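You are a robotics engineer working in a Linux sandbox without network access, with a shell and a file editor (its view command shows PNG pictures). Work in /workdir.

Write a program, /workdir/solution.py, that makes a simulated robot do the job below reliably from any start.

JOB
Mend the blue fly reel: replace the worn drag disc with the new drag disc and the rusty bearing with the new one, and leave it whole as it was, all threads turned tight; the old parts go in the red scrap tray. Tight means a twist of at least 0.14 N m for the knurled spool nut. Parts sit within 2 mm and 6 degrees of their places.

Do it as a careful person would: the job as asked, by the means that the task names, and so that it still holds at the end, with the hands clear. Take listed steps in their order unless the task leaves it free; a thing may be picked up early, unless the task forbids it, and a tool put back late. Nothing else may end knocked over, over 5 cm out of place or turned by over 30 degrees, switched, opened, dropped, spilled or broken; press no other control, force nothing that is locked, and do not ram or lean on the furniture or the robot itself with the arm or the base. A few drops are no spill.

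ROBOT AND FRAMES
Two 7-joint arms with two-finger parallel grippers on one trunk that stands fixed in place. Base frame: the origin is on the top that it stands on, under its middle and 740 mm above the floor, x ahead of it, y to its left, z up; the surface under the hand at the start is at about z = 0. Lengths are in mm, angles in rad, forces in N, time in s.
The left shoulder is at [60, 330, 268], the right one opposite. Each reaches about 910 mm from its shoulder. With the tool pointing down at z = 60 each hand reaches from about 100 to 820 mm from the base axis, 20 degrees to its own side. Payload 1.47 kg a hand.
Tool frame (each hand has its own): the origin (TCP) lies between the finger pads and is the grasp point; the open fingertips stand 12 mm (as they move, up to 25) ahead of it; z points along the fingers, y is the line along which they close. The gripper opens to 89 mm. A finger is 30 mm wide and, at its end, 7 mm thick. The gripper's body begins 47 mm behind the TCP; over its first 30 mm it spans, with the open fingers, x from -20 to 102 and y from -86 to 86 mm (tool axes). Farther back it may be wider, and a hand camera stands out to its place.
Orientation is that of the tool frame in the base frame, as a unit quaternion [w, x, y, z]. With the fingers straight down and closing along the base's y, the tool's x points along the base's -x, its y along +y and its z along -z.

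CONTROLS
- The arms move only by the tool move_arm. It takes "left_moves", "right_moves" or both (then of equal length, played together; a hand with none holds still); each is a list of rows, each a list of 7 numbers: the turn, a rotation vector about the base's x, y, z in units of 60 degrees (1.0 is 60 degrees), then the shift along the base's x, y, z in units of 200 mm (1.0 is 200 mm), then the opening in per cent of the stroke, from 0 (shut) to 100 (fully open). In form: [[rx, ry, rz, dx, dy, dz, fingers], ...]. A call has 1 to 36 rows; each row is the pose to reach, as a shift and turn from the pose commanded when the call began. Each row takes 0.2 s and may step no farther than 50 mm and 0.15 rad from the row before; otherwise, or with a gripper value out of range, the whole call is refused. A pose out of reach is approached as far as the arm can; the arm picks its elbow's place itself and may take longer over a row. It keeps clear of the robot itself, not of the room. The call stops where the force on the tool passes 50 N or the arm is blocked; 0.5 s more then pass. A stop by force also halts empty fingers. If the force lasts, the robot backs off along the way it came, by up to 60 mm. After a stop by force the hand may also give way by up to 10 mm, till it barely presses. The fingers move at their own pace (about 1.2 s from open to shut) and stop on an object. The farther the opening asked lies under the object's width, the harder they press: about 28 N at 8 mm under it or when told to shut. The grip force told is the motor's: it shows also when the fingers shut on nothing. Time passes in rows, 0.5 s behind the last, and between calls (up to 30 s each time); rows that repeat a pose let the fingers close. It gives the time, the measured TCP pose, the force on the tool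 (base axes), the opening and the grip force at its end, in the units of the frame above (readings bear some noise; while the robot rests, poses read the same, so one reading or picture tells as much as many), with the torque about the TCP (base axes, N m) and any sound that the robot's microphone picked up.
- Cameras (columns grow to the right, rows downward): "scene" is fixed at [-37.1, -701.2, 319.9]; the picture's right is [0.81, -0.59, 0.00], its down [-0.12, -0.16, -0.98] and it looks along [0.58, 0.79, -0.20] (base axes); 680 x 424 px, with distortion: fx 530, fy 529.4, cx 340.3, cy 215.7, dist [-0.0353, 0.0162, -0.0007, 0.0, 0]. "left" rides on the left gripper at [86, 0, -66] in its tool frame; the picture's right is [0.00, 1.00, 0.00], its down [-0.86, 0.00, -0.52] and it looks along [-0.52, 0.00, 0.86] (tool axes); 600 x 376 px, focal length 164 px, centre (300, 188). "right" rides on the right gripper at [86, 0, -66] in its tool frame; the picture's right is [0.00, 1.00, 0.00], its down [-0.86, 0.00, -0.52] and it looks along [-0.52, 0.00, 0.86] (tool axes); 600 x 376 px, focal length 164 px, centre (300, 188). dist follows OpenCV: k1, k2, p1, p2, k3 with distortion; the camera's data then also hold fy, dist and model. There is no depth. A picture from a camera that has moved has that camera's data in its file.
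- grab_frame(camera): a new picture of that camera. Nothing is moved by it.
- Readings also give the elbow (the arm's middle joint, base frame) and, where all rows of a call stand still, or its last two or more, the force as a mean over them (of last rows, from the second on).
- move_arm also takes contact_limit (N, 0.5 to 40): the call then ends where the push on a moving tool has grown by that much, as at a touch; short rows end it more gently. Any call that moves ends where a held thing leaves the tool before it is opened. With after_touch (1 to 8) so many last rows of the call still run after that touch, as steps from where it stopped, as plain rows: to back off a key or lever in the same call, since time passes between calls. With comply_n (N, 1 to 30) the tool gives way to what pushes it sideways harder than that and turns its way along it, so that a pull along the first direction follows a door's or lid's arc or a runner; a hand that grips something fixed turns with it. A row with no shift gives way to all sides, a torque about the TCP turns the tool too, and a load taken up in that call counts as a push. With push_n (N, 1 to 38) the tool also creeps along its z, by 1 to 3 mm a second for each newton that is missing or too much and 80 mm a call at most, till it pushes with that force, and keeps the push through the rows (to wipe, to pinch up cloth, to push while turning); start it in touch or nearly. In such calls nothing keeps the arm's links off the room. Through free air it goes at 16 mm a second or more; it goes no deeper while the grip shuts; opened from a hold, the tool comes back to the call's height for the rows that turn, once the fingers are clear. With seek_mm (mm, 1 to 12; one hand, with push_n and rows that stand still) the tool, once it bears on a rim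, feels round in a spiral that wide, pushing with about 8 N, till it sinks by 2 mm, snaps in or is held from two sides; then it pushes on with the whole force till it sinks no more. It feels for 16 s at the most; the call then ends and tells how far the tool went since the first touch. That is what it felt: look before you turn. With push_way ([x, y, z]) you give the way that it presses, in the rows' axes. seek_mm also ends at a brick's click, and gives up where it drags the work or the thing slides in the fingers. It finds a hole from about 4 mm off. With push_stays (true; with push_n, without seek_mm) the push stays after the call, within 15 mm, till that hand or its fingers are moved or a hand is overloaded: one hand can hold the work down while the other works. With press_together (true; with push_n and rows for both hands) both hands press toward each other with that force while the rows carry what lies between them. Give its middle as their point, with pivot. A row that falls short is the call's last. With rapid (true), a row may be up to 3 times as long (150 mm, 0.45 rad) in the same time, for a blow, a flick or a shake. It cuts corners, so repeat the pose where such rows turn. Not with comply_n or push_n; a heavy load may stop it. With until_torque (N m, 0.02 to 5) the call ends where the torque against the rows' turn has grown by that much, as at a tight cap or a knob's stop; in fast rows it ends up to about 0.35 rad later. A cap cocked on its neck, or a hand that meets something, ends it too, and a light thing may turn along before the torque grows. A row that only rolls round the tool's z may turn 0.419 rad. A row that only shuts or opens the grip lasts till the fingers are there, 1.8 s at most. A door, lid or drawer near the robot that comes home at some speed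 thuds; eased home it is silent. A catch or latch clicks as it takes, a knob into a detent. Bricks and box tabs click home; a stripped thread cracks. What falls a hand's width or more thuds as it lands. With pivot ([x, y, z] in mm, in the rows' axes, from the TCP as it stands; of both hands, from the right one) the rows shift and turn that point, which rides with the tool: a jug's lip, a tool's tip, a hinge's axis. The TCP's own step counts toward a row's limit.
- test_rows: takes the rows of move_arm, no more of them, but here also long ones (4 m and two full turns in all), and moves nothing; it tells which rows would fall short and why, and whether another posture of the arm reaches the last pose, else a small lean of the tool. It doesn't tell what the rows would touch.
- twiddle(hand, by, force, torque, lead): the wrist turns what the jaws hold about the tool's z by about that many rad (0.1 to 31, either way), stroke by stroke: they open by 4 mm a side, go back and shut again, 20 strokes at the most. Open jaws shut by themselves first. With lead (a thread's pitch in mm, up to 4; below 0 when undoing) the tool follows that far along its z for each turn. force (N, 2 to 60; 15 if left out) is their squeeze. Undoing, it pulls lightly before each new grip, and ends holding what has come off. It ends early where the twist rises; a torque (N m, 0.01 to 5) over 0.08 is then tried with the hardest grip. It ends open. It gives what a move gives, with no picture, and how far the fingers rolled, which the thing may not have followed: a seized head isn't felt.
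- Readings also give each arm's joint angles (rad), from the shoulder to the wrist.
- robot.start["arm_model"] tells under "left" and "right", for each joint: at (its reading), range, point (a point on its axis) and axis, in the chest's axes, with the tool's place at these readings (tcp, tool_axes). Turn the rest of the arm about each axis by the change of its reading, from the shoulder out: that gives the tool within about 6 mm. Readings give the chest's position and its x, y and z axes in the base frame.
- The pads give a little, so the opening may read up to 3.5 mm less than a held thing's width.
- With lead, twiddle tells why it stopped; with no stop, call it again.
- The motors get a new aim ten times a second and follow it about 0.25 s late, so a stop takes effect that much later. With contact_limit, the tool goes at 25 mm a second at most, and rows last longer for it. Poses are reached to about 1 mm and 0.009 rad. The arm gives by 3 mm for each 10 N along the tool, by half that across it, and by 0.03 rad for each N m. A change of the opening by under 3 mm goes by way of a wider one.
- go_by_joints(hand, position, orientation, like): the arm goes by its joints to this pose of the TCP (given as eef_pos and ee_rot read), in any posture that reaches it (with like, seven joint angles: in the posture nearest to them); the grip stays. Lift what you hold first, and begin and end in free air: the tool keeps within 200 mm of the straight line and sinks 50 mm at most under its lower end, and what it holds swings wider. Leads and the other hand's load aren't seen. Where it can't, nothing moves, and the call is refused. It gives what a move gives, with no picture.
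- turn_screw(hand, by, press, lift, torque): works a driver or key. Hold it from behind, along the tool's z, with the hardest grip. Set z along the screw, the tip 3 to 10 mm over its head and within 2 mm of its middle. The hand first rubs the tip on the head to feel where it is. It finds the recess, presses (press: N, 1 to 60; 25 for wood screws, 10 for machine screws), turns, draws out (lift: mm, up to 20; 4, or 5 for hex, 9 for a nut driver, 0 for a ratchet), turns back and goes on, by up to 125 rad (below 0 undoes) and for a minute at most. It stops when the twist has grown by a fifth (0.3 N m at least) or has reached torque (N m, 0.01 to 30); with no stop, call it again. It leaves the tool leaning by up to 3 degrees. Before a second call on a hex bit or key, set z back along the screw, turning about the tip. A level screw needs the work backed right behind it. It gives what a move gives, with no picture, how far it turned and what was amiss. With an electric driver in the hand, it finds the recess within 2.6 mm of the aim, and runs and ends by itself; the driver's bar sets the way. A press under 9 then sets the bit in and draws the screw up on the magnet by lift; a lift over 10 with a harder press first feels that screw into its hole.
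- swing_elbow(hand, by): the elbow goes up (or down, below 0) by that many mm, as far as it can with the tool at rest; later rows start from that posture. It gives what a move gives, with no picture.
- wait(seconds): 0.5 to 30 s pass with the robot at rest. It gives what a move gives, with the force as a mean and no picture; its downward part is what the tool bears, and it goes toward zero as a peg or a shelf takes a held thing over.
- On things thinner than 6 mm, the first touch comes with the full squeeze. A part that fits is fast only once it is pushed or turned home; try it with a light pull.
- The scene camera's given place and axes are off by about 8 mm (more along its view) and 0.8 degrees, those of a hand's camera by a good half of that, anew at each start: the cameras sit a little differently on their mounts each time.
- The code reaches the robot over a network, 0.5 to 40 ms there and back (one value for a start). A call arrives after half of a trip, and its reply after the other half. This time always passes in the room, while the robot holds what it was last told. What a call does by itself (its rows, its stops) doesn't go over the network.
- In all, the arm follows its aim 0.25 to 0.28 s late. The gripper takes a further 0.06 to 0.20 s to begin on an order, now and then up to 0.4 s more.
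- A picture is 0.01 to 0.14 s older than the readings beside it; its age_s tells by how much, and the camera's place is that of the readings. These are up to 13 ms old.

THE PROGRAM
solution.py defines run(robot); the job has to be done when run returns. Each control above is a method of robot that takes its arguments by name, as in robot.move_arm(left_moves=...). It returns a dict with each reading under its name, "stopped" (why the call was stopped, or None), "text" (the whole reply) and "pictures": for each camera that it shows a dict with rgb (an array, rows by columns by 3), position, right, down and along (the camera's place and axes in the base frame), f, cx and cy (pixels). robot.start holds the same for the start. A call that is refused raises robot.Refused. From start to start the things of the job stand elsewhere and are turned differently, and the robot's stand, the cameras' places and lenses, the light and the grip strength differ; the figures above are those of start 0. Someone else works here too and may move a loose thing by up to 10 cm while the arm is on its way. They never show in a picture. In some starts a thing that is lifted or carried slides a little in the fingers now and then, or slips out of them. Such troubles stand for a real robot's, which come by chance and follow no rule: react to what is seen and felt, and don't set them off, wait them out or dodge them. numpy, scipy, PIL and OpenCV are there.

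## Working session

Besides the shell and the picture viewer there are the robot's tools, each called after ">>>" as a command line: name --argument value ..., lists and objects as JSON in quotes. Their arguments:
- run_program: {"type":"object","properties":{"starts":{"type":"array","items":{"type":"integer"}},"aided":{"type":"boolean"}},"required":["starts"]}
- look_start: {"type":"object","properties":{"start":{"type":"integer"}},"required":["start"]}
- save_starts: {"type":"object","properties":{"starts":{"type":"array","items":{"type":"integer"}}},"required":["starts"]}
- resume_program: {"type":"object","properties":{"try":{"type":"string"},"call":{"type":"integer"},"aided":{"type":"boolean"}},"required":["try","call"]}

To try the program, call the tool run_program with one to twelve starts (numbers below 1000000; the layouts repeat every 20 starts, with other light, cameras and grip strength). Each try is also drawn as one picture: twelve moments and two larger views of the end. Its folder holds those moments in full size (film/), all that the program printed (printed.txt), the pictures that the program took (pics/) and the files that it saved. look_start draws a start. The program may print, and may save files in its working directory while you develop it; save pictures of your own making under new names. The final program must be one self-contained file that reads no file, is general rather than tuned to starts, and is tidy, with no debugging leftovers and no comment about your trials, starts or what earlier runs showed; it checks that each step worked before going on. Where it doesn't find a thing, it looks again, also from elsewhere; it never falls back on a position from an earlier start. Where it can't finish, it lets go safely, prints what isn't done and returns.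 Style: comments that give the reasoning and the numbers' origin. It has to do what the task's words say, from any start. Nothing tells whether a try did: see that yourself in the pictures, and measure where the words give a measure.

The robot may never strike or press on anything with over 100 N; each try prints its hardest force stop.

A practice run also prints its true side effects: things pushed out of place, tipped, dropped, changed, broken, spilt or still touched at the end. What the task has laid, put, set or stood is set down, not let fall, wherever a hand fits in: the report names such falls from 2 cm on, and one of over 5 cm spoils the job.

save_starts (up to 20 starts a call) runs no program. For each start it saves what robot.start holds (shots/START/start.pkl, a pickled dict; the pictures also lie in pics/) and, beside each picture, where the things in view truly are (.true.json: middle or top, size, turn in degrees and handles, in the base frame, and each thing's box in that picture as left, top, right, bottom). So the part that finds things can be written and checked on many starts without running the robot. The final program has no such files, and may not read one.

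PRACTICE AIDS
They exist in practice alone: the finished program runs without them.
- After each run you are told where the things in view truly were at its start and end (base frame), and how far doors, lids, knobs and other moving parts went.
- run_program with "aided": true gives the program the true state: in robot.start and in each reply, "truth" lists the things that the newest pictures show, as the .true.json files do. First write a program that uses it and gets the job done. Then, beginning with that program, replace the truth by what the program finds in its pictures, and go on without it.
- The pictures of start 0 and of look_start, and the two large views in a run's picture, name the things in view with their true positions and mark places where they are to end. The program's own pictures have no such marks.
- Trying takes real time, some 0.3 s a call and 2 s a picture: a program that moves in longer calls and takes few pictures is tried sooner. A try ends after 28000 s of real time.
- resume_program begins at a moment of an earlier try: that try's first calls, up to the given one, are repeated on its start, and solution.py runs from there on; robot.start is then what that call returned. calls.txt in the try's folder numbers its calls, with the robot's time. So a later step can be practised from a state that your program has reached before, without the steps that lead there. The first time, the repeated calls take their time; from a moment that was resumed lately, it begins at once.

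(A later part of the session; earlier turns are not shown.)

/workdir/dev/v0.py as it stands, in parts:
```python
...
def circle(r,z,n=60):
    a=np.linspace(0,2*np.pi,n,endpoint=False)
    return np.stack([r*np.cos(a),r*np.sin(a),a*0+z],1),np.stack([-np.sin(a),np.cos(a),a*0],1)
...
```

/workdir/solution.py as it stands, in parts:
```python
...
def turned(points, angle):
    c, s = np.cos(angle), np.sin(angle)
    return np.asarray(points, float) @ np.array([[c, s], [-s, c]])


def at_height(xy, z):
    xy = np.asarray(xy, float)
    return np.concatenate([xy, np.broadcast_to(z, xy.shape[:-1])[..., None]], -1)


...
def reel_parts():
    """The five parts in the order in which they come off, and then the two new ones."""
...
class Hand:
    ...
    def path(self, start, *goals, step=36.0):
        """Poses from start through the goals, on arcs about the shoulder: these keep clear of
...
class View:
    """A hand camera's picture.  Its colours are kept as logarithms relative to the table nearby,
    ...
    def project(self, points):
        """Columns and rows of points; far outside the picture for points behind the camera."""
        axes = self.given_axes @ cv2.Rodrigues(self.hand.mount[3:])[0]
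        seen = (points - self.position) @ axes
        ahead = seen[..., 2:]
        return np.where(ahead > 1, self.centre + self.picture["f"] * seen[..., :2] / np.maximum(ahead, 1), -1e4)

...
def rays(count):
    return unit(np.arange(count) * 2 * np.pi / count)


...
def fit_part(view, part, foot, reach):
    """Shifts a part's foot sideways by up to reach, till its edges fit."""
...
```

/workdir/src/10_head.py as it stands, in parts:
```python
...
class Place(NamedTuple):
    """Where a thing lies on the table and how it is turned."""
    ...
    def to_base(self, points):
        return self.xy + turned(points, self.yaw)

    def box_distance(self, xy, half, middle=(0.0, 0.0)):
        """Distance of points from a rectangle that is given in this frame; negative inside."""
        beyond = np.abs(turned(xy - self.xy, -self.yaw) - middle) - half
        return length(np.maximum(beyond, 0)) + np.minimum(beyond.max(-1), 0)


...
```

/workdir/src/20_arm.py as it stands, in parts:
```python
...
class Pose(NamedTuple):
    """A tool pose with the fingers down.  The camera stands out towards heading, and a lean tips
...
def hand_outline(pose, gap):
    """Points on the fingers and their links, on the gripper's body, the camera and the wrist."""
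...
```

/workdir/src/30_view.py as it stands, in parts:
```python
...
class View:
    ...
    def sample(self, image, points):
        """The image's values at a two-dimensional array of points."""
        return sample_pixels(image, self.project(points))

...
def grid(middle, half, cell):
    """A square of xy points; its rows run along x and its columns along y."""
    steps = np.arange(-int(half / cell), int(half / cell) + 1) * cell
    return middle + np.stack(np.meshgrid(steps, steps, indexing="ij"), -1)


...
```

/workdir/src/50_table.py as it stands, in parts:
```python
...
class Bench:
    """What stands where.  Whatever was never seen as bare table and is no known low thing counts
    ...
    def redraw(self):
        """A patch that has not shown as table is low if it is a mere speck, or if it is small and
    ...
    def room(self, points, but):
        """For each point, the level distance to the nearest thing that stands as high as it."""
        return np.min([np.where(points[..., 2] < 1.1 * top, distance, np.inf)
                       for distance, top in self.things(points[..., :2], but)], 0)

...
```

>>> run_program --starts '[200,201,202,203,204,205,206,207,208,209,210,218]'

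```text
start 200: the program ran to its end; ended at 863 s after 356 calls; force stops 0; side effects: none; picture: runs/030_start200/film.png
truly, at the start (base frame, mm): new drag disc middle [364.0, -241.0, 5.0], turned -158.0 degrees; new bearing middle [354.0, 125.0, 4.0], turned -43.0 degrees; reel spool middle [348.0, 0.0, 52.0], turned -90.0 degrees; knurled spool nut middle [348.0, 0.0, 72.0], turned -90.0 degrees; red scrap tray top [448.0, 300.0, 4.0], turned -93.0 degrees; scrap tray middle [448.0, 300.0, 11.0], turned -93.0 degrees; reel leaflet middle [598.0, -26.0, 133.0], turned -80.0 degrees
truly, at the end (base frame, mm): new drag disc middle [348.0, 1.0, 30.0], turned 180.0 degrees; clutch plate middle [348.0, 0.0, 40.0], turned -90.0 degrees; new bearing middle [348.0, 0.0, 49.0], turned -44.0 degrees; reel spool middle [348.0, 0.0, 52.0], turned -89.0 degrees; knurled spool nut middle [348.0, 0.0, 72.0], turned 29.0 degrees; worn drag disc middle [454.0, 319.0, 9.0], turned -76.0 degrees; rusty bearing middle [448.0, 266.0, 8.0], turned -72.0 degrees; red scrap tray top [448.0, 300.0, 4.0], turned -93.0 degrees
The reel is mended and the old parts are in the tray.

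start 201: the program ran to its end; ended at 795 s after 299 calls; force stops 0; side effects: none; picture: runs/030_start201/film.png
truly, at the start (base frame, mm): new drag disc middle [225.0, -166.0, 5.0], turned -175.0 degrees; new bearing middle [218.0, -255.0, 4.0], turned -37.0 degrees; reel spool middle [248.0, 0.0, 52.0], turned -90.0 degrees; knurled spool nut middle [248.0, 0.0, 72.0], turned -90.0 degrees; red scrap tray top [348.0, 300.0, 4.0], turned -93.0 degrees; reel leaflet middle [499.0, -112.0, 133.0], turned -80.0 degrees; scrap tray middle [348.0, 300.0, 11.0], turned -93.0 degrees; reel oil bottle middle [578.0, -520.0, 48.0], turned -90.0 degrees
truly, at the end (base frame, mm): new drag disc middle [248.0, 0.0, 30.0], turned -180.0 degrees; clutch plate middle [248.0, 0.0, 40.0], turned -90.0 degrees; new bearing middle [248.0, 0.0, 49.0], turned -36.0 degrees; reel spool middle [248.0, 0.0, 52.0], turned -89.0 degrees; knurled spool nut middle [248.0, 0.0, 72.0], turned 5.0 degrees; worn drag disc middle [350.0, 317.0, 9.0], turned -48.0 degrees; rusty bearing middle [349.0, 267.0, 8.0], turned -75.0 degrees; red scrap tray top [348.0, 300.0, 4.0], turned -93.0 degrees
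The reel is mended and the old parts are in the tray.

start 202: the program ran to its end; ended at 893 s after 334 calls; force stops 0; side effects: none; picture: runs/030_start202/film.png
truly, at the start (base frame, mm): new drag disc middle [197.0, -309.0, 5.0], turned -26.0 degrees; new bearing middle [12.0, -176.0, 4.0], turned -146.0 degrees; reel spool middle [198.0, -100.0, 52.0], turned -90.0 degrees; knurled spool nut middle [198.0, -100.0, 72.0], turned -90.0 degrees; red scrap tray top [298.0, 200.0, 4.0], turned -93.0 degrees; reel leaflet middle [479.0, -121.0, 133.0], turned -93.0 degrees; reel oil bottle middle [528.0, -620.0, 48.0], turned -90.0 degrees; reel cleaner bottle middle [548.0, -710.0, 70.0], turned -90.0 degrees
truly, at the end (base frame, mm): reel spool middle [198.0, -100.0, 52.0], turned -89.0 degrees; knurled spool nut middle [198.0, -100.0, 72.0], turned 109.0 degrees; worn drag disc middle [299.0, 217.0, 9.0], turned 60.0 degrees; rusty bearing middle [296.0, 164.0, 8.0], turned 180.0 degrees; red scrap tray top [298.0, 200.0, 4.0], turned -93.0 degrees
The reel is mended and the old parts are in the tray.

start 203: the program ran to its end; ended at 1126 s after 429 calls; force stops 0; side effects: none; picture: runs/030_start203/film.png
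truly, at the start (base frame, mm): new drag disc middle [19.0, -103.0, 5.0], turned -53.0 degrees; new bearing middle [57.0, -206.0, 4.0], turned -110.0 degrees; reel spool middle [148.0, 0.0, 52.0], turned -90.0 degrees; knurled spool nut middle [148.0, 0.0, 72.0], turned -90.0 degrees; red scrap tray top [248.0, 300.0, 4.0], turned -93.0 degrees; reel leaflet middle [416.0, -17.0, 133.0], turned -100.0 degrees; scrap tray middle [248.0, 300.0, 11.0], turned -93.0 degrees
truly, at the end (base frame, mm): reel spool middle [148.0, 0.0, 52.0], turned -89.0 degrees; knurled spool nut middle [148.0, 0.0, 72.0], turned -91.0 degrees; worn drag disc middle [249.0, 317.0, 9.0], turned -30.0 degrees; rusty bearing middle [252.0, 265.0, 8.0], turned 12.0 degrees; red scrap tray top [248.0, 300.0, 4.0], turned -93.0 degrees
Trying again: the left hand cannot get to [245. 265.].
Trying again: the new bearing sits 10 mm off in the fingers.
The reel is mended and the old parts are in the tray.

start 204: the program ran to its end; ended at 866 s after 319 calls; force stops 0; side effects: none; picture: runs/030_start204/film.png
truly, at the start (base frame, mm): new drag disc middle [309.0, -347.0, 5.0], turned 78.0 degrees; new bearing middle [229.0, -182.0, 4.0], turned 145.0 degrees; reel spool middle [298.0, 0.0, 52.0], turned -90.0 degrees; knurled spool nut middle [298.0, 0.0, 72.0], turned -90.0 degrees; red scrap tray top [398.0, 300.0, 4.0], turned -93.0 degrees; reel leaflet middle [551.0, -153.0, 133.0], turned -90.0 degrees; scrap tray middle [398.0, 300.0, 11.0], turned -93.0 degrees
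truly, at the end (base frame, mm): reel spool middle [298.0, 0.0, 52.0], turned -89.0 degrees; knurled spool nut middle [298.0, 0.0, 72.0], turned 90.0 degrees; worn drag disc middle [398.0, 318.0, 9.0], turned -77.0 degrees; rusty bearing middle [397.0, 266.0, 8.0], turned -75.0 degrees; red scrap tray top [398.0, 300.0, 4.0], turned -93.0 degrees
The reel is mended and the old parts are in the tray.

start 205: the program ran to its end; ended at 846 s after 318 calls; force stops 0; side effects: none; picture: runs/030_start205/film.png
truly, at the start (base frame, mm): new drag disc middle [158.0, -33.0, 5.0], turned -132.0 degrees; new bearing middle [283.0, -166.0, 4.0], turned 69.0 degrees; reel spool middle [298.0, 0.0, 52.0], turned -90.0 degrees; knurled spool nut middle [298.0, 0.0, 72.0], turned -90.0 degrees; red scrap tray top [398.0, 300.0, 4.0], turned -93.0 degrees; reel leaflet middle [524.0, -162.0, 133.0], turned -97.0 degrees; scrap tray middle [398.0, 300.0, 11.0], turned -93.0 degrees
truly, at the end (base frame, mm): new drag disc middle [298.0, 0.0, 30.0], turned -90.0 degrees; clutch plate middle [298.0, 0.0, 40.0], turned -90.0 degrees; new bearing middle [298.0, 0.0, 49.0], turned 74.0 degrees; reel spool middle [298.0, 0.0, 52.0], turned -89.0 degrees; knurled spool nut middle [298.0, 0.0, 72.0], turned 17.0 degrees; worn drag disc middle [401.0, 318.0, 9.0], turned -77.0 degrees; rusty bearing middle [399.0, 267.0, 8.0], turned -75.0 degrees; red scrap tray top [398.0, 300.0, 4.0], turned -93.0 degrees
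The reel is mended and the old parts are in the tray.

start 206: the program ran to its end; ended at 1268 s after 504 calls; force stops 0; side effects: none; picture: runs/030_start206/film.png
truly, at the start (base frame, mm): new drag disc middle [153.0, -232.0, 5.0], turned -149.0 degrees; new bearing middle [258.0, -230.0, 4.0], turned -36.0 degrees; reel spool middle [148.0, -50.0, 52.0], turned -90.0 degrees; knurled spool nut middle [148.0, -50.0, 72.0], turned -90.0 degrees; red scrap tray top [248.0, 250.0, 4.0], turned -93.0 degrees; reel leaflet middle [401.0, -141.0, 133.0], turned -92.0 degrees; reel oil bottle middle [478.0, -570.0, 48.0], turned -90.0 degrees; reel cleaner bottle middle [498.0, -660.0, 70.0], turned -90.0 degrees; scrap tray middle [248.0, 250.0, 11.0], turned -93.0 degrees
truly, at the end (base frame, mm): reel spool middle [148.0, -50.0, 52.0], turned -89.0 degrees; knurled spool nut middle [148.0, -50.0, 72.0], turned 171.0 degrees; worn drag disc middle [249.0, 268.0, 9.0], turned -120.0 degrees; rusty bearing middle [246.0, 216.0, 8.0], turned 74.0 degrees; red scrap tray top [248.0, 250.0, 4.0], turned -93.0 degrees; reel leaflet middle [435.0, -141.0, 133.0], turned -101.0 degrees
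Trying again: the spool has left the fingers.
Trying again: the spool has left the fingers.
Trying again: the left hand cannot get to [248. 266.].
The reel is mended and the old parts are in the tray.

start 207: the program ran to its end; ended at 950 s after 380 calls; force stops 0; side effects: none; picture: runs/030_start207/film.png
truly, at the start (base frame, mm): new drag disc middle [692.0, -156.0, 5.0], turned -63.0 degrees; new bearing middle [682.0, 201.0, 4.0], turned 44.0 degrees; reel spool middle [500.0, 48.0, 52.0], turned 0.0 degrees; knurled spool nut middle [500.0, 48.0, 72.0], turned 0.0 degrees; red scrap tray top [200.0, 148.0, 4.0], turned -3.0 degrees; reel leaflet middle [529.0, 353.0, 133.0], turned -1.0 degrees; scrap tray middle [200.0, 148.0, 11.0], turned -3.0 degrees
truly, at the end (base frame, mm): reel spool middle [500.0, 48.0, 52.0], turned 0.0 degrees; knurled spool nut middle [500.0, 48.0, 72.0], turned 121.0 degrees; worn drag disc middle [183.0, 150.0, 9.0], turned 0.0 degrees; rusty bearing middle [232.0, 148.0, 8.0], turned 90.0 degrees; red scrap tray top [200.0, 148.0, 4.0], turned -3.0 degrees; reel leaflet middle [529.0, 353.0, 133.0], turned -1.0 degrees
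Trying again: the fingers did not close on the new drag disc.
The reel is mended and the old parts are in the tray.

start 208: the program ran to its end; ended at 873 s after 332 calls; force stops 0; side effects: none; picture: runs/030_start208/film.png
truly, at the start (base frame, mm): new drag disc middle [322.0, -434.0, 5.0], turned -130.0 degrees; new bearing middle [317.0, -343.0, 4.0], turned 56.0 degrees; reel spool middle [248.0, -100.0, 52.0], turned -90.0 degrees; knurled spool nut middle [248.0, -100.0, 72.0], turned -90.0 degrees; red scrap tray top [348.0, 200.0, 4.0], turned -93.0 degrees; reel leaflet middle [510.0, -114.0, 133.0], turned -90.0 degrees; reel oil bottle middle [578.0, -620.0, 48.0], turned -90.0 degrees; reel cleaner bottle middle [598.0, -710.0, 70.0], turned -90.0 degrees; scrap tray middle [348.0, 200.0, 11.0], turned -93.0 degrees
truly, at the end (base frame, mm): reel spool middle [248.0, -100.0, 52.0], turned -90.0 degrees; knurled spool nut middle [248.0, -100.0, 72.0], turned -55.0 degrees; worn drag disc middle [351.0, 217.0, 9.0], turned -165.0 degrees; rusty bearing middle [345.0, 165.0, 8.0], turned -13.0 degrees; red scrap tray top [348.0, 200.0, 4.0], turned -93.0 degrees
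Trying again: the clutch plate has left the fingers.
The reel is mended and the old parts are in the tray.

start 209: the program ran to its end; ended at 835 s after 306 calls; force stops 0; side effects: none; picture: runs/030_start209/film.png
truly, at the start (base frame, mm): new drag disc middle [536.0, -94.0, 5.0], turned -89.0 degrees; new bearing middle [735.0, -30.0, 4.0], turned -24.0 degrees; reel spool middle [500.0, 48.0, 52.0], turned 0.0 degrees; knurled spool nut middle [500.0, 48.0, 72.0], turned 0.0 degrees; red scrap tray top [200.0, 148.0, 4.0], turned -3.0 degrees; reel leaflet middle [425.0, 336.0, 133.0], turned 2.0 degrees; scrap tray middle [200.0, 148.0, 11.0], turned -3.0 degrees
truly, at the end (base frame, mm): new drag disc middle [500.0, 48.0, 30.0], turned -89.0 degrees; reel spool middle [500.0, 48.0, 52.0], turned 0.0 degrees; knurled spool nut middle [500.0, 48.0, 72.0], turned -149.0 degrees; worn drag disc middle [184.0, 150.0, 9.0], turned 60.0 degrees; rusty bearing middle [233.0, 147.0, 8.0], turned 120.0 degrees; red scrap tray top [200.0, 148.0, 4.0], turned -3.0 degrees; reel leaflet middle [425.0, 336.0, 133.0], turned 2.0 degrees
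The reel is mended and the old parts are in the tray.

start 210: the program ran to its end; ended at 858 s after 435 calls; force stops 0; side effects: none; picture: runs/030_start210/film.png
truly, at the start (base frame, mm): new drag disc middle [300.0, -187.0, 5.0], turned 27.0 degrees; new bearing middle [206.0, -178.0, 4.0], turned -122.0 degrees; reel spool middle [198.0, -50.0, 52.0], turned -90.0 degrees; knurled spool nut middle [198.0, -50.0, 72.0], turned -90.0 degrees; red scrap tray top [298.0, 250.0, 4.0], turned -93.0 degrees; reel leaflet middle [498.0, -160.0, 133.0], turned -93.0 degrees; scrap tray middle [298.0, 250.0, 11.0], turned -93.0 degrees
truly, at the end (base frame, mm): reel spool middle [198.0, -50.0, 52.0], turned -88.0 degrees; knurled spool nut middle [172.0, -44.0, 67.0], turned -45.0 degrees; worn drag disc middle [299.0, 267.0, 9.0], turned -15.0 degrees; rusty bearing middle [295.0, 217.0, 8.0], turned -12.0 degrees; red scrap tray top [298.0, 250.0, 4.0], turned -93.0 degrees; reel leaflet middle [498.0, -160.0, 133.0], turned -93.0 degrees
Trying again: the spool nut did not run down and tighten (the grip shut on nothing).
Trying again: the spool nut does not come off.
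Trying again: the spool nut does not come off.
Trying again: the spool nut does not come off.
Trying again: the spool nut does not come off.
Trying again: the spool nut does not come off.
Trying again: the spool nut does not come off.
Stopped: no attempt with the spool nut worked. Not done: tighten the spool nut, turn back the spool.

start 218: the program ran to its end; ended at 979 s after 387 calls; force stops 0; side effects: none; picture: runs/030_start218/film.png
truly, at the start (base frame, mm): new drag disc middle [30.0, -135.0, 5.0], turned 3.0 degrees; new bearing middle [215.0, -99.0, 4.0], turned -77.0 degrees; reel spool middle [198.0, 50.0, 52.0], turned -90.0 degrees; knurled spool nut middle [198.0, 50.0, 72.0], turned -90.0 degrees; red scrap tray top [298.0, 350.0, 4.0], turned -93.0 degrees; reel leaflet middle [446.0, -48.0, 133.0], turned -101.0 degrees; scrap tray middle [298.0, 350.0, 11.0], turned -93.0 degrees
truly, at the end (base frame, mm): reel spool middle [198.0, 50.0, 52.0], turned -90.0 degrees; knurled spool nut middle [198.0, 50.0, 72.0], turned 15.0 degrees; worn drag disc middle [300.0, 334.0, 9.0], turned -90.0 degrees; rusty bearing middle [303.0, 384.0, 8.0], turned -76.0 degrees; red scrap tray top [298.0, 350.0, 4.0], turned -93.0 degrees
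Trying again: the right hand cannot get to [  30. -136.].
The reel is mended and the old parts are in the tray.
```

```bash
cd /workdir; n=$(grep "SCREW_ON" runs/030_start210/log.txt | head -1 | sed -E 's/^\[([0-9]+).*/\1/'); dev/sg 030_start210 $((n+8)) $((n+40)) 330 | cut -c1-330
```

```text
[310 658]   . r n4 contact=6 [319.2, 79.5, 40.9] h90 F [0.2, 0.8, -0.4] g 41.6  
[311 659]   . r n4 contact=6 [319.4, 79.4, 28.4] h90 F [-0.3, 0.1, -0.2] g 41.6  
[312 660]   . r n1 [319.4, 79.4, 28.4] h90 F [-0.6, 0.1, 0] g 28.0  
[313 661]   . r n2 contact=20 [320.7, 80.2, 39.9] h90 F [0.4, -0.3, 0.5] g 28.0  
[317 667]   . r n20 [234.5, -3.9, 115.7] h150 F [0.4, -1.4, -0.6] g 28.0  
[318 669]   . r n5 [199.1, -49.9, 113.7] h150 F [-0.1, -0.5, -0.6] g 28.0  
[319 670]   . r n3 contact=4 [197.6, -50.6, 105.6] h150 F [0.4, -0.1, -0.3] g 28.0  
[320 671]   . r n1 [198.3, -50.1, 105.7] h150 F [0, -0.8, 0.8] g 28.0  
[321 671]   . r n1 [198.4, -50.2, 105.7] h150 F [0, 0.4, -1.4] g 28.0  
[322 689]   . r n2 push_n=6 seek_mm=2 [196, -52.7, 100.6] h149 F [4.1, 2, 5.5] g 28.0   the right went: [-1.9, -2.7, -1.4]
[323 691]   . r n10 push_n=6 until_t=0.12 [193.2, -53.3, 99.2] h-16 F [-5.9, 1.5, 4.8] g 28.0  
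[324 693]   . r n1 [193.4, -53.6, 99.4] h-16 F [-0.5, -0.2, -0.2] g 35.7  
[325 694]   . r n1 [196.8, -52.2, 99.4] h-16 F [-1, 0.1, 0.3] g 35.7  
[326 694]   . r n1 [197.9, -52, 100.3] h-16 F [-0.5, -0.3, 0.1] g 35.7  
[327 695]   . r n1 [197.4, -51.2, 101.3] h-16 F [-1.3, 0.5, -0.1] g 35.7  
[328 696]   . r n1 [198.2, -50.8, 101.2] h-16 F [-1.3, -0.2, 0.8] g 35.7  
[329 698]   . twiddle r by=31 force=20 lead=1.25 torque=0.23 [198.4, -50.5, 102.9] h-16 F [0.2, 0.1, 1] g 0.0  the grip shut on nothing fingers rolled: 0.0 strokes: 0
[330 699]   . r n1 contact=20 [197.9, -50.5, 112.7] h-16 F [0.3, -0.8, 0.3] g 0.0  
[330 699] RECOVER right spool nut
[330 699] SCREW_ON right spool nut
[330 699] PICK right spool nut
[330 699] REST right
[332 703]   . r n17 [418.4, -299.5, 498.7] h5 F [-0.6, -0.5, 0.1] g 0.0  
[333 704]   . l n1 [420.4, 299.5, 499.7] h-5 F [0.9, 0, 0.8] g 35.7  
[335 709]   . l n19 [199.8, -48.9, 115.3] h-15 F [-0.6, -1, -0.3] g 35.7  
[338 712]    sees 
[339 713]   . l n1 [198.2, -52, 113.8] h-15 F [-1.3, -0.7, -0.3] g 35.7  
[340 714]   . l n4 contact=6 [197, -50.1, 98.8] h-15 F [0.4, -0.3, -0.1] g 35.7  
[342 716]   . l n1 [198.7, -50.6, 99.9] h-15 F [-0.6, -0.4, -0.1] g 35.7  
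```

```bash
cd /workdir; for s in 200 201 202 203 204 205 206 207 208 209 218; do grep -A4 -B1 "seek_mm=2" runs/030_start$s/log.txt | head -3 | sed -E 's/.* \[([-0-9.]+, [-0-9.]+, [-0-9.]+)\] h[-0-9]+ F (\[[^]]*\]).*j \[[^]]*\]/\1 F\2/; s/the (right|left) tool went since the first touch//' | tr '\n' '|' | cut -c1-220; echo; done; grep -E "PIC|sees" runs/030_start210/log.txt | awk '{n=substr($1,2)+0} n>295&&n<340' | cut -c1-200
```

```text
346.9, 0.2, 105.2 F[0.0, -0.1, -0.6] |347.5, 0.2, 102.3 F[1.1, 0.4, 0.2] stopped in row 2 (right hand): it sank and bears again, or is held from two sides; the commanded pose is now the measured one : [0.0, -0.4, -0.6]|3

248.2, -0.1, 105.2 F[0.1, -0.2, -0.7] |247.7, -0.1, 101.4 F[-0.4, 0.9, 0.4] stopped in row 2 (right hand): it sank and bears again, or is held from two sides; the commanded pose is now the measured one : [-0.1, -0.5, -0.

199.1, -100.2, 105.4 F[0.6, -0.5, -0.6] |198.8, -100.4, 101.5 F[-0.3, -0.1, 1.2] stopped in row 2 (left hand): it sank and bears again, or is held from two sides; the commanded pose is now the measured one : [0.2, -0.3, 

147.7, 0.1, 104.6 F[0.5, 0.7, 0.2] |148.3, 0.5, 101.4 F[-0.6, -0.8, 0.7] stopped in row 2 (left hand): it sank and bears again, or is held from two sides; the commanded pose is now the measured one : [0.6, 0.3, -0.5]|147

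298.1, -1.2, 105.0 F[0.1, -0.5, 0.3] |297.4, 0.3, 99.8 F[3.5, -3.7, 3.6]  : [-0.6, 0.6, -1.9]|298.4, 0.6, 98.9 F[5.0, -4.0, 4.2] |

298.2, 0.2, 105.4 F[-0.4, -0.6, -0.7] |297.7, -0.0, 100.7 F[2.6, 0.6, 6.5]  : [0.0, -0.4, -1.3]|297.8, 0.0, 99.8 F[4.0, -0.1, 4.5] |

148.5, -50.1, 106.2 F[-0.2, -0.2, -0.4] |148.9, -49.8, 101.1 F[5.8, 0.5, 8.3]  : [-0.3, 0.2, -2.1]|147.3, -50.1, 100.3 F[3.2, -1.0, 6.3] |

499.6, 47.5, 104.6 F[0.3, 1.1, -0.5] |500.0, 48.7, 100.9 F[0.2, -0.5, 1.1] stopped in row 2 (left hand): it sank and bears again, or is held from two sides; the commanded pose is now the measured one : [-0.3, 0.5, -0.7]|

247.0, -100.4, 104.6 F[-0.2, -0.7, -0.1] |247.9, -99.6, 101.4 F[1.0, -0.2, 1.1] stopped in row 2 (left hand): it sank and bears again, or is held from two sides; the commanded pose is now the measured one : [0.0, 0.3, -0

500.2, 47.5, 105.8 F[-0.2, 0.3, 0.1] |499.7, 48.1, 101.9 F[0.8, 1.0, -0.7] stopped in row 2 (right hand): it sank and bears again, or is held from two sides; the commanded pose is now the measured one : [-0.3, -0.4, -0.6

197.3, 49.8, 105.0 F[-0.5, -0.8, 0.3] |197.6, 49.3, 101.1 F[0.2, 0.9, 0.0] stopped in row 2 (left hand): it sank and bears again, or is held from two sides; the commanded pose is now the measured one : [0.1, -0.5, -0.7]|

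[302 645] PIC v032 check_seated 
[302 645]    sees spool nut [319.0, 79.0, 0.0]
[302 645] PICK right spool nut
[307 650] PIC v033 hover 
[307 650]    sees spool nut [319.0, 80.0, 0.0]
[315 662] PIC v034 present 
[330 699] PICK right spool nut
[338 712] PIC v035 hover 
[338 712]    sees 
```

```bash
cd /workdir; cat > dev/vv.py <<'E'
import sys,pickle,glob,types
sys.path.insert(0,'/workdir')
from solution import *
def load(f):
    P=pickle.load(open(f,'rb')); P['rgb']=cv2.imdecode(P['png'],1)
    v=View(P,types.SimpleNamespace(mount=P['mount'],side=P['side'])); return v,P
def crop(v,pt,half=30,k=6):
    c=np.round(v.project(np.array(pt,float))).astype(int); im=np.pad(v.rgb,((half,half),(half,half),(0,0)))[c[1]:c[1]+2*half,c[0]:c[0]+2*half]
    return cv2.resize(im,None,fx=k,fy=k,interpolation=cv2.INTER_CUBIC).clip(0,255).astype(np.uint8)[...,::-1].copy(),(lambda p:tuple(np.round((v.project(np.array(p,float))-c+half+0.5)*k).astype(int).tolist()))
PARTS={p.name:p for p in reel_parts()}
E
cat > /tmp/t.py <<'E'
import sys; sys.path.insert(0,'dev')
from vv import *
ims=[]
for s in (210,200,204,206):
    fs=[f for f in sorted(glob.glob(f'runs/030_start{s}/v*.pkl'))]
    for i,f in enumerate(fs):
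        P=pickle.load(open(f,'rb'))
        if P['why']=='present' and P['held']=='spool nut':
            v,P=load(f); part=PARTS['spool nut']; e=P['tcp']-[0,0,P['hang']]; ft=fit_part(v,part,e,12.); print(s,turned((ft-e)[:2],-P['heading']),P['hang'],P['tcp'],P['mount'])
            im,pp=crop(v,e+[0,0,8],30,5)
            for r,z in part.edges:
                for a in rays(24): cv2.circle(im,pp(e+at_height(r*a,z)),1,(0,255,255),-1)
            ims.append(im)
cv2.imwrite('pics/t.png',np.hstack(ims))
E
python /tmp/t.py
```

```text
210 [-0.17804293 -0.08902146] 28.4 [320.5  80.3  39.6] [ 3.99948142e-01 -3.40751250e+00 -1.32258357e-01  2.86924094e-04
  1.28304677e-03 -5.58030393e-03]
200 [0.26482776 0.43855875] 28.6 [ 350.8 -138.8   40.7] [ 0.17636697 -0.51715192  1.75320565 -0.00284446  0.00371073  0.00868704]
204 [ 0.56652483 -0.47075263] 27.9 [299.6 138.7  38.3] [-2.73283434e+00 -1.47719370e+00 -8.43990013e+00  2.08891916e-03
  4.36002209e-03  2.40877763e-03]
206 [-0.7385131   0.41302333] 28.5 [360.  187.3  40.1] [-4.61564789e+00 -9.98608335e-01  9.71984867e+00 -3.98509356e-03
  1.89594608e-03 -9.52630008e-03]
```

View /workdir/pics/t.png

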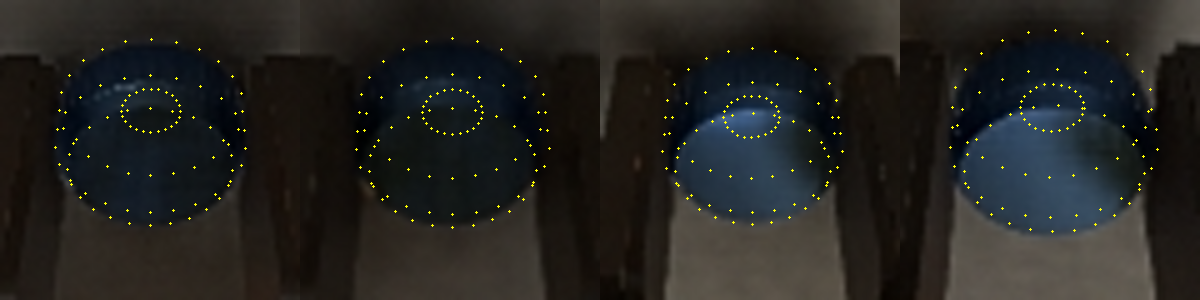

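```bash
cd /workdir; cat > /tmp/t.py <<'E'
import sys,json; sys.path.insert(0,'dev')
from vv import *
t=json.load(open(glob.glob('shots/6/pics/*scene*.true.json')[0])); t=t if isinstance(t,list) else t.get('things',t)
print([x for x in t if 'leaf' in x['name']])
ims=[]
for f in sorted(glob.glob('runs/030_start206/v*.pkl')):
    v,P=load(f); cells=grid(np.array([330.,-150]),260,4.)
    im=v.sample(v.rgb,at_height(cells,0.))[::-1,::-1,::-1].astype(np.uint8).copy()
    cv2.line(im,(0,65),(130,65),(0,0,255),1); cv2.putText(im,f[-7:-4],(2,125),0,0.4,(0,255,255)); ims.append(im)
while len(ims)%10: ims.append(0*ims[0])
cv2.imwrite('pics/t.png',np.vstack([np.hstack(ims[i:i+10]) for i in range(0,len(ims),10)]))
E
python /tmp/t.py
```

```text
[{'name': 'reel leaflet', 'centre': [401.0, -141.0, 133.0], 'size': [420.0, 193.0, 265.0], 'yaw': -92.0, 'tilt': 0, 'foot_top_z': [0.0, 265.0], 'box': [298, 68, 530, 201]}]
```

View /workdir/pics/t.png

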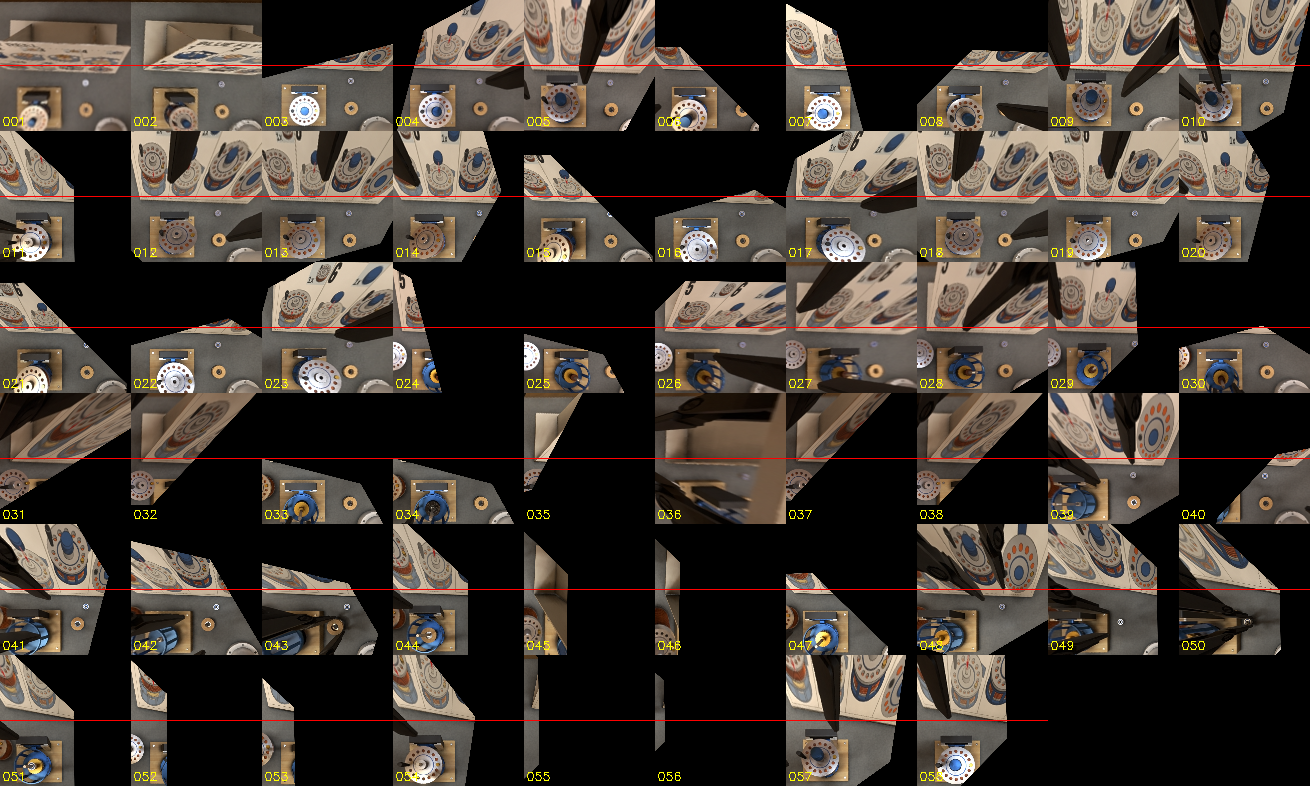

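```bash
cd /workdir; a=$(grep "PIC v043" runs/030_start206/log.txt | sed -E 's/^\[([0-9]+).*/\1/'); b=$(grep "PIC v048" runs/030_start206/log.txt | sed -E 's/^\[([0-9]+).*/\1/'); dev/seg 030_start206 $a $b 140 | grep -v " n1 " | head -40
```

```text
[349 814]   . l n15 [148.3, -51, 111.7] h-91 F [-0.2, 0.1, 0.1] g 50.2 el [60, 297, 565] j [1, -0.1, 0.3, -0.3] 
[350 815]   . l n3 contact=4 [148.2, -50.1, 102.3] h-91 F [0.2, -0.1, -0.5] g 50.2 el [62, 295, 566] j [1, -0.1, 0.3, -0.3] 
[351 820]   . l n22 push_n=5 [148, -50.5, 55.6] h-91 F [0.4, -0.2, 0.3] g 50.2 el [81, 263, 554] j [1, 0.1, 0.3, -0.2] 
[352 827]   . l n2 push_n=5 seek_mm=4 [147.5, -51.2, 50] h-90 F [0.7, 0.5, 0] g 50.2 el [88, 256, 552] j [1, 0.1, 0.3, -0.2] STOP 2: it sank
[354 831]   . l n7 contact=20 [147.1, -51.8, 112.8] h-90 F [-0.1, 0.7, 0.7] g 57.9 el [59, 302, 563] j [1, -0.1, 0.3, -0.3] 
[354 831] CHECK_SEATED left new drag disc
[357 833]    sees 
[357 833] SEATED new drag disc likeness 0.89 []
[357 833] STEP clutch plate cpu 83
[357 833] PICK left clutch plate
[360 840]   . l n20 [441.5, 180.7, 330.1] h-45 F [0.2, 0.2, 0.8] g 32.9 el [49, 346, 565] j [0.5, -0.2, -0.1, -0.4] 
[361 842]   . l n8 [440.3, 180.6, 111] h-45 F [-0.6, -0.5, -0.4] g 32.9 el [105, 314, 561] j [0.5, -0, -0.1, -0.4] 
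[363 843]    sees clutch plate [440, 179, 0]
[365 850]   . l n20 contact=6 [439.9, 178.4, 52.8] h-45 F [0.6, -0.2, 0.1] g 32.9 el [139, 295, 553] j [0.5, 0.1, -0.1, -0.4] 
[366 851]   . l n3 contact=6 [439.9, 179, 44.4] h-45 F [-0.8, 0.1, -0.1] g 32.9 el [145, 289, 553] j [0.5, 0.2, -0.1, -0.4] 
[367 852]   . l n5 contact=6 [440.1, 178.4, 30.4] h-45 F [0.1, 0.3, 0.2] g 32.9 el [155, 280, 547] j [0.6, 0.2, -0.2, -0.5] 
[369 855]   . l n2 contact=20 [439.9, 177.5, 43.2] h-45 F [1, -0.4, -0.6] g 18.4 el [147, 286, 548] j [0.6, 0.2, -0.2, -0.5] 
[373 860]   . l n20 [222.9, 140.4, 91.5] h-45 F [0.1, -0.6, 0] g 18.4 el [-24, 406, 546] j [0.8, -0.6, 0.1, 0] 
[374 864]   . l n17 [148.6, -50.9, 118] h-45 F [0.2, 0, 0.4] g 18.4 el [55, 307, 566] j [0.9, -0.1, 0.4, 0.5] 
[375 866]   . l n3 contact=4 [148.3, -50, 108.3] h-45 F [0, 0.5, -0.1] g 18.4 el [62, 297, 564] j [0.9, -0.1, 0.4, 0.5] 
[376 870]   . l n19 push_n=5 [148.5, -50, 68.1] h-45 F [-0.4, 0.1, -0.9] g 18.4 el [80, 273, 560] j [0.9, 0, 0.4, 0.6] 
[377 877]   . l n2 push_n=5 seek_mm=4 [147.7, -50.6, 65.4] h-45 F [0.9, -0.2, 0.2] g 18.4 el [78, 272, 558] j [0.9, 0, 0.4, 0.6] STOP 2: it 
[379 880]   . l n5 contact=20 [147.6, -50.5, 112.2] h-45 F [0, 0.4, 0.1] g 26.9 el [58, 303, 562] j [0.9, -0.1, 0.4, 0.5] 
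[379 880] CHECK_SEATED left clutch plate
[382 883]    sees 
[382 883] SEATED clutch plate likeness 0.88 []
[382 883] STEP new bearing cpu 85
[382 883] PICK left new bearing
[385 895]   . l n18 contact=10 [259.9, -230.9, 112.4] h-150 F [-0.1, 0.5, 0.8] g 36.2 el [181, 163, 482] j [0.8, 0.6, 0.5, -1.2] 
[387 896]    sees new bearing [259, -231, 0]
```

```bash
cd /workdir; cat > /tmp/t.py <<'E'
import sys,json; sys.path.insert(0,'dev')
from vv import *
ims=[]
for n in (44,45,46,47):
    v,P=load('runs/030_start206/v%03d.pkl'%n); im=v.rgb[...,::-1].astype(np.uint8).copy()
    for (x,y,a),c in (((401,-141,-92),(0,255,0)),((435,-141,-101),(0,0,255))):
        pl=Place(np.array([x,y]),np.radians(a))
        for t in np.linspace(-1,1,30):
            for p in ((210*t,-96),(-210,96*t),(210,96*t)):
                cv2.circle(im,tuple(np.round(v.project(at_height(pl.to_base(p),0.))).astype(int).tolist()),1,c,-1)
    ims.append(im)
cv2.imwrite('pics/t.png',np.vstack([np.hstack(ims[:2]),np.hstack(ims[2:])]))
E
python /tmp/t.py
```

```text
(no output)
```

View /workdir/pics/t.png

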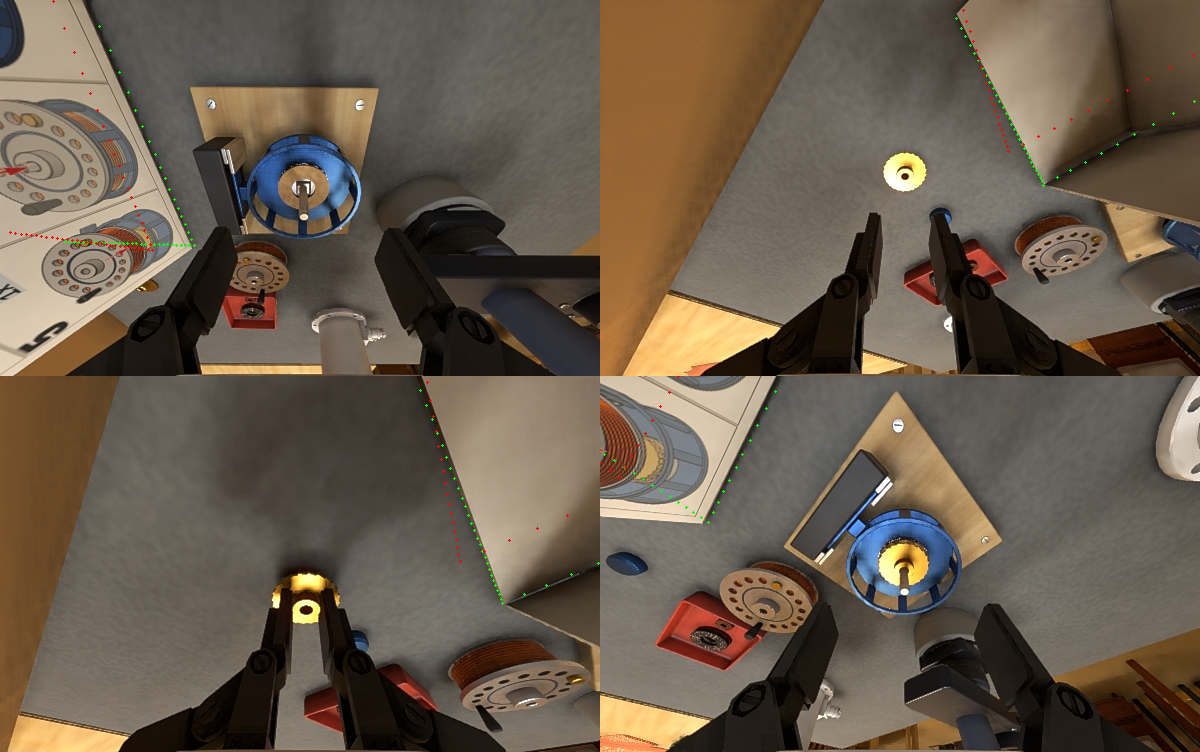

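```bash
cd /workdir; cat >> dev/vv.py <<'E'
def bench_of(f):
    s=pickle.load(open(f,'rb'))
    b=Bench(reel_parts()); b.bare=np.unpackbits(s['bare'])[:b.bare.size].reshape(b.bare.shape)>0
    b.reel=Place(*s['reel']); b.tray=Place(*s['tray'])
    for p,d in zip(b.parts,s['parts']): p.__dict__.update(d)
    b.redraw(); return b
E
cat > /tmp/t.py <<'E'
import sys,json; sys.path.insert(0,'dev')
from vv import *
b=bench_of('runs/030_start206/state0382.pkl')
L=Place(np.array([401,-141.]),np.radians(-92))
for h in range(-180,-30,15):
    pose=Pose(np.array([259.,-231]),28,np.radians(h)); o=hand_outline(pose,36); r=b.room(o,[b.parts[-1]]); d=L.box_distance(o[:,:2],(210,96.5))
    print(h,round(r.min()),np.round(o[r.argmin()]),'true',round(d[o[:,2]<265].min()))
E
python /tmp/t.py; dev/seg 030_start206 383 398 170; ls runs/030_start206/film | tr '\n' ' '
```

```text
-180 -10 [ 314. -211.  109.] true -13
-165 -14 [ 317. -236.  109.] true -16
-150 -11 [ 314. -257.   75.] true -15
-135 -16 [ 319. -242.   75.] true -18
-120 -16 [ 320. -226.   75.] true -18
-105 -18 [ 321. -232.   66.] true -20
-90 -18 [ 319. -231.   66.] true -18
-75 -18 [ 321. -230.   66.] true -19
-60 -25 [ 331. -305.   95.] true -32
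-45 -40 [ 347. -284.   95.] true -48
[383 885]   . l n1 [147.7, -50.6, 112.2] h-45 F [-0.1, 0, 0] g 36.2 el [58, 303, 562] j [0.9, -0.1, 0.4, 0.5] 
[385 895]   . l n18 contact=10 [259.9, -230.9, 112.4] h-150 F [-0.1, 0.5, 0.8] g 36.2 el [181, 163, 482] j [0.8, 0.6, 0.5, -1.2] 
[387 896]    sees new bearing [259, -231, 0]
[388 897]   . l n1 [251.3, -235.2, 112.1] h-150 F [1.2, 1.1, 0] g 36.2 el [181, 161, 480] j [0.8, 0.6, 0.5, -1.2] 
[389 902]   . l n20 contact=6 [249.9, -235.4, 52.2] h-150 F [0.5, 1.1, 0.2] g 36.2 el [189, 149, 463] j [0.9, 0.7, 0.5, -1.1] 
[390 903]   . l n4 contact=6 [250, -235.5, 40.4] h-150 F [-0.1, 0.8, -0.9] g 36.2 el [192, 143, 459] j [0.9, 0.7, 0.5, -1.1] 
[391 905]   . l n5 contact=6 [249.3, -235.6, 27.5] h-150 F [0.3, -0.3, -0.7] g 36.2 el [194, 137, 453] j [0.9, 0.7, 0.5, -1.1] 
[392 906]   . l n1 [250.4, -235.5, 26.4] h-150 F [0.2, -0.1, 0.4] g 36.2 el [194, 137, 453] j [0.9, 0.7, 0.5, -1.1] 
[393 907]   . l n1 [250.4, -235.5, 26.4] h-150 F [-0.1, 0.3, 0.4] g 22.2 el [194, 137, 453] j [0.9, 0.7, 0.5, -1.1] 
[394 911]   . l n9 contact=20 [250.4, -235.5, 113] h-150 F [0.7, 0.2, 0.3] g 22.2 el [181, 163, 485] j [0.8, 0.6, 0.5, -1.2] 
[394 911] LAY_ASIDE left
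[396 923]   . l n20 contact=10 [299.2, -186.7, 329.9] h-142 F [0, -0.2, 1] g 22.2 el [155, 212, 524] j [0.7, 0.4, 0.6, -1.2] 
[397 936]   . l n20 contact=10 [421.4, 81.9, 329.7] h-102 F [0.1, -0.2, 0.5] g 21.2 el [64, 318, 563] j [0.3, -0.1, 0.3, -1.2] 
[398 948]   . l n20 contact=10 [419.7, 159.2, 129.2] h-90 F [0.7, -0.7, 0.3] g 21.2 el [80, 316, 565] j [0.2, -0.1, 0.2, -1.1] 
00_0s.png 01_33s.png 02_60s.png 03_101s.png 04_195s.png 05_352s.png 06_422s.png 07_544s.png 08_672s.png 09_831s.png 10_1026s.png 11_1268s.png 
```

```bash
cd /workdir; cat > /tmp/t.py <<'E'
import sys,json; sys.path.insert(0,'dev')
from vv import *
ims=[]
for n in (48,49,50):
    v,P=load('runs/030_start206/v%03d.pkl'%n); im=v.rgb[...,::-1].astype(np.uint8).copy(); print(P['why'],P['tcp'])
    for (x,y,a),c in (((401,-141,-92),(0,255,0)),((435,-141,-101),(0,0,255))):
        pl=Place(np.array([x,y]),np.radians(a))
        for t in np.linspace(-1,1,30):
            for p in ((210*t,-96),(-210,96*t),(210,96*t)):
                cv2.circle(im,tuple(np.round(v.project(at_height(pl.to_base(p),0.))).astype(int).tolist()),1,c,-1)
    ims.append(im)
ims.append(cv2.resize(cv2.imread(glob.glob('shots/6/pics/*scene.png')[0]),(600,376)))
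cv2.imwrite('pics/t.png',np.vstack([np.hstack(ims[:2]),np.hstack(ims[2:])]))
E
python /tmp/t.py
```

```text
hover [ 259.8 -230.7  112.3]
hover [ 199.6 -190.6  112.2]
present [ 201.  -180.6   38.5]
```

View /workdir/pics/t.png

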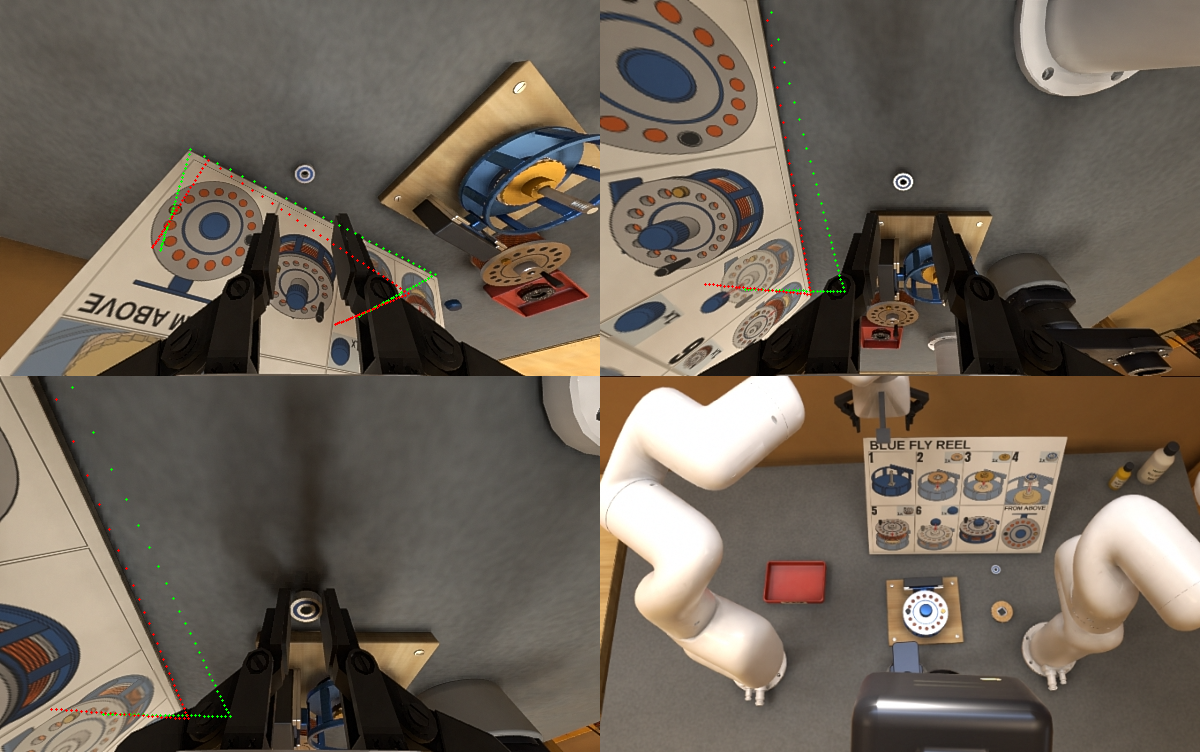

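```bash
cd /workdir; dev/seg 030_start206 398 412 200; cat > /tmp/t.py <<'E'
import sys,json; sys.path.insert(0,'dev')
from vv import *
import glob
# leaflet's lean from the top corner in start pictures
f=glob.glob('shots/6/pics/*scene.json')[0]; c=json.load(open(f)); A=np.array([c['right'],c['down'],c['along']]); print(c['position'])
for px in ((864-600,437-376),(1067-600,437-376)):
    u=np.array(px)*680/600; d=np.array([(u[0]-c['cx'])/c['f'],(u[1]-c['cy'])/c['f'],1])@A; p=np.array(c['position']); print(p+d*(265-p[2])/d[2])
for px in ((869-600,553-376),(1041-600,553-376)):
    u=np.array(px)*680/600; d=np.array([(u[0]-c['cx'])/c['f'],(u[1]-c['cy'])/c['f'],1])@A; p=np.array(c['position']); print(p+d*(0-p[2])/d[2])
E
python /tmp/t.py
```

```text
[398 948]   . l n20 contact=10 [419.7, 159.2, 129.2] h-90 F [0.7, -0.7, 0.3] g 21.2 el [80, 316, 565] j [0.2, -0.1, 0.2, -1.1] 
[399 952]   . l n4 contact=10 [419.6, 159.6, 39.1] h-90 F [-1.4, 1, 1.2] g 21.2 el [147, 295, 553] j [0.2, 0.1, 0.2, -1.1] 
[400 953]   . l n2 contact=4 [420.3, 159.7, 36.4] h-90 F [-0.6, -0.1, -0.6] g 21.2 el [148, 298, 548] j [0.2, 0.1, 0.2, -1.1] STOP 2: contact; the commanded pose now lies on the row's line, as far alo
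[402 958]   . l n20 [418.9, 146.3, 329.7] h-90 F [0, 0, 0.1] g 21.2 el [29, 325, 565] j [0.2, -0.3, 0.2, -1.1] 
[403 962]   . l n20 [291.6, -116.3, 330.5] h-90 F [-1.1, -0.9, 0.5] g 21.2 el [107, 266, 554] j [0.6, 0.1, 0.6, -0.4] 
[404 967]   . l n20 [199.5, -189.8, 143.4] h-90 F [0.3, -0.5, -0.1] g 21.2 el [147, 207, 524] j [0.8, 0.4, 0.6, -0.1] 
[405 968]   . l n5 [200, -190.8, 38] h-90 F [0.7, 1.4, 0.1] g 21.2 el [172, 169, 491] j [0.8, 0.6, 0.5, 0] 
[406 969]   . l n2 contact=4 [200, -190.6, 31.8] h-90 F [0.2, -1.5, -0.1] g 21.2 el [177, 167, 489] j [0.8, 0.6, 0.5, 0] 
[407 971]   . l n17 contact=3 [200.1, -190.4, 26.7] h-90 F [-0.2, -0.2, -0.1] g 21.2 el [177, 164, 490] j [0.8, 0.6, 0.5, 0] STOP 6: contact; the commanded pose now lies on the row's line, as far alon
[408 972]   . l n1 [199.9, -189.9, 26.6] h-90 F [0.1, 0.2, -0.2] g 29.9 el [177, 164, 485] j [0.8, 0.6, 0.5, 0] 
[409 976]   . l n9 contact=20 [199.3, -189.8, 112.4] h-90 F [1.2, -0.1, -0.5] g 29.9 el [155, 198, 519] j [0.8, 0.4, 0.6, -0.1] 
[409 976] PICK left new bearing
[410 977]   . l n1 [199.3, -189.9, 112.4] h-90 F [-0.6, 0.2, 0] g 35.7 el [155, 198, 519] j [0.8, 0.4, 0.6, -0.1] 
[412 978]   . l n3 [199.6, -190.5, 112.2] h-90 F [0.2, -0.4, 0] g 35.7 el [154, 198, 515] j [0.8, 0.4, 0.6, -0.1] 
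[-132.9, 23.4, 1101.4]
[452.76564753  69.80785219 265.        ]
[ 433.00521915 -344.87054912  265.        ]
[302.30353129  79.61670823   0.        ]
[ 282.19092159 -342.45232178    0.        ]
```

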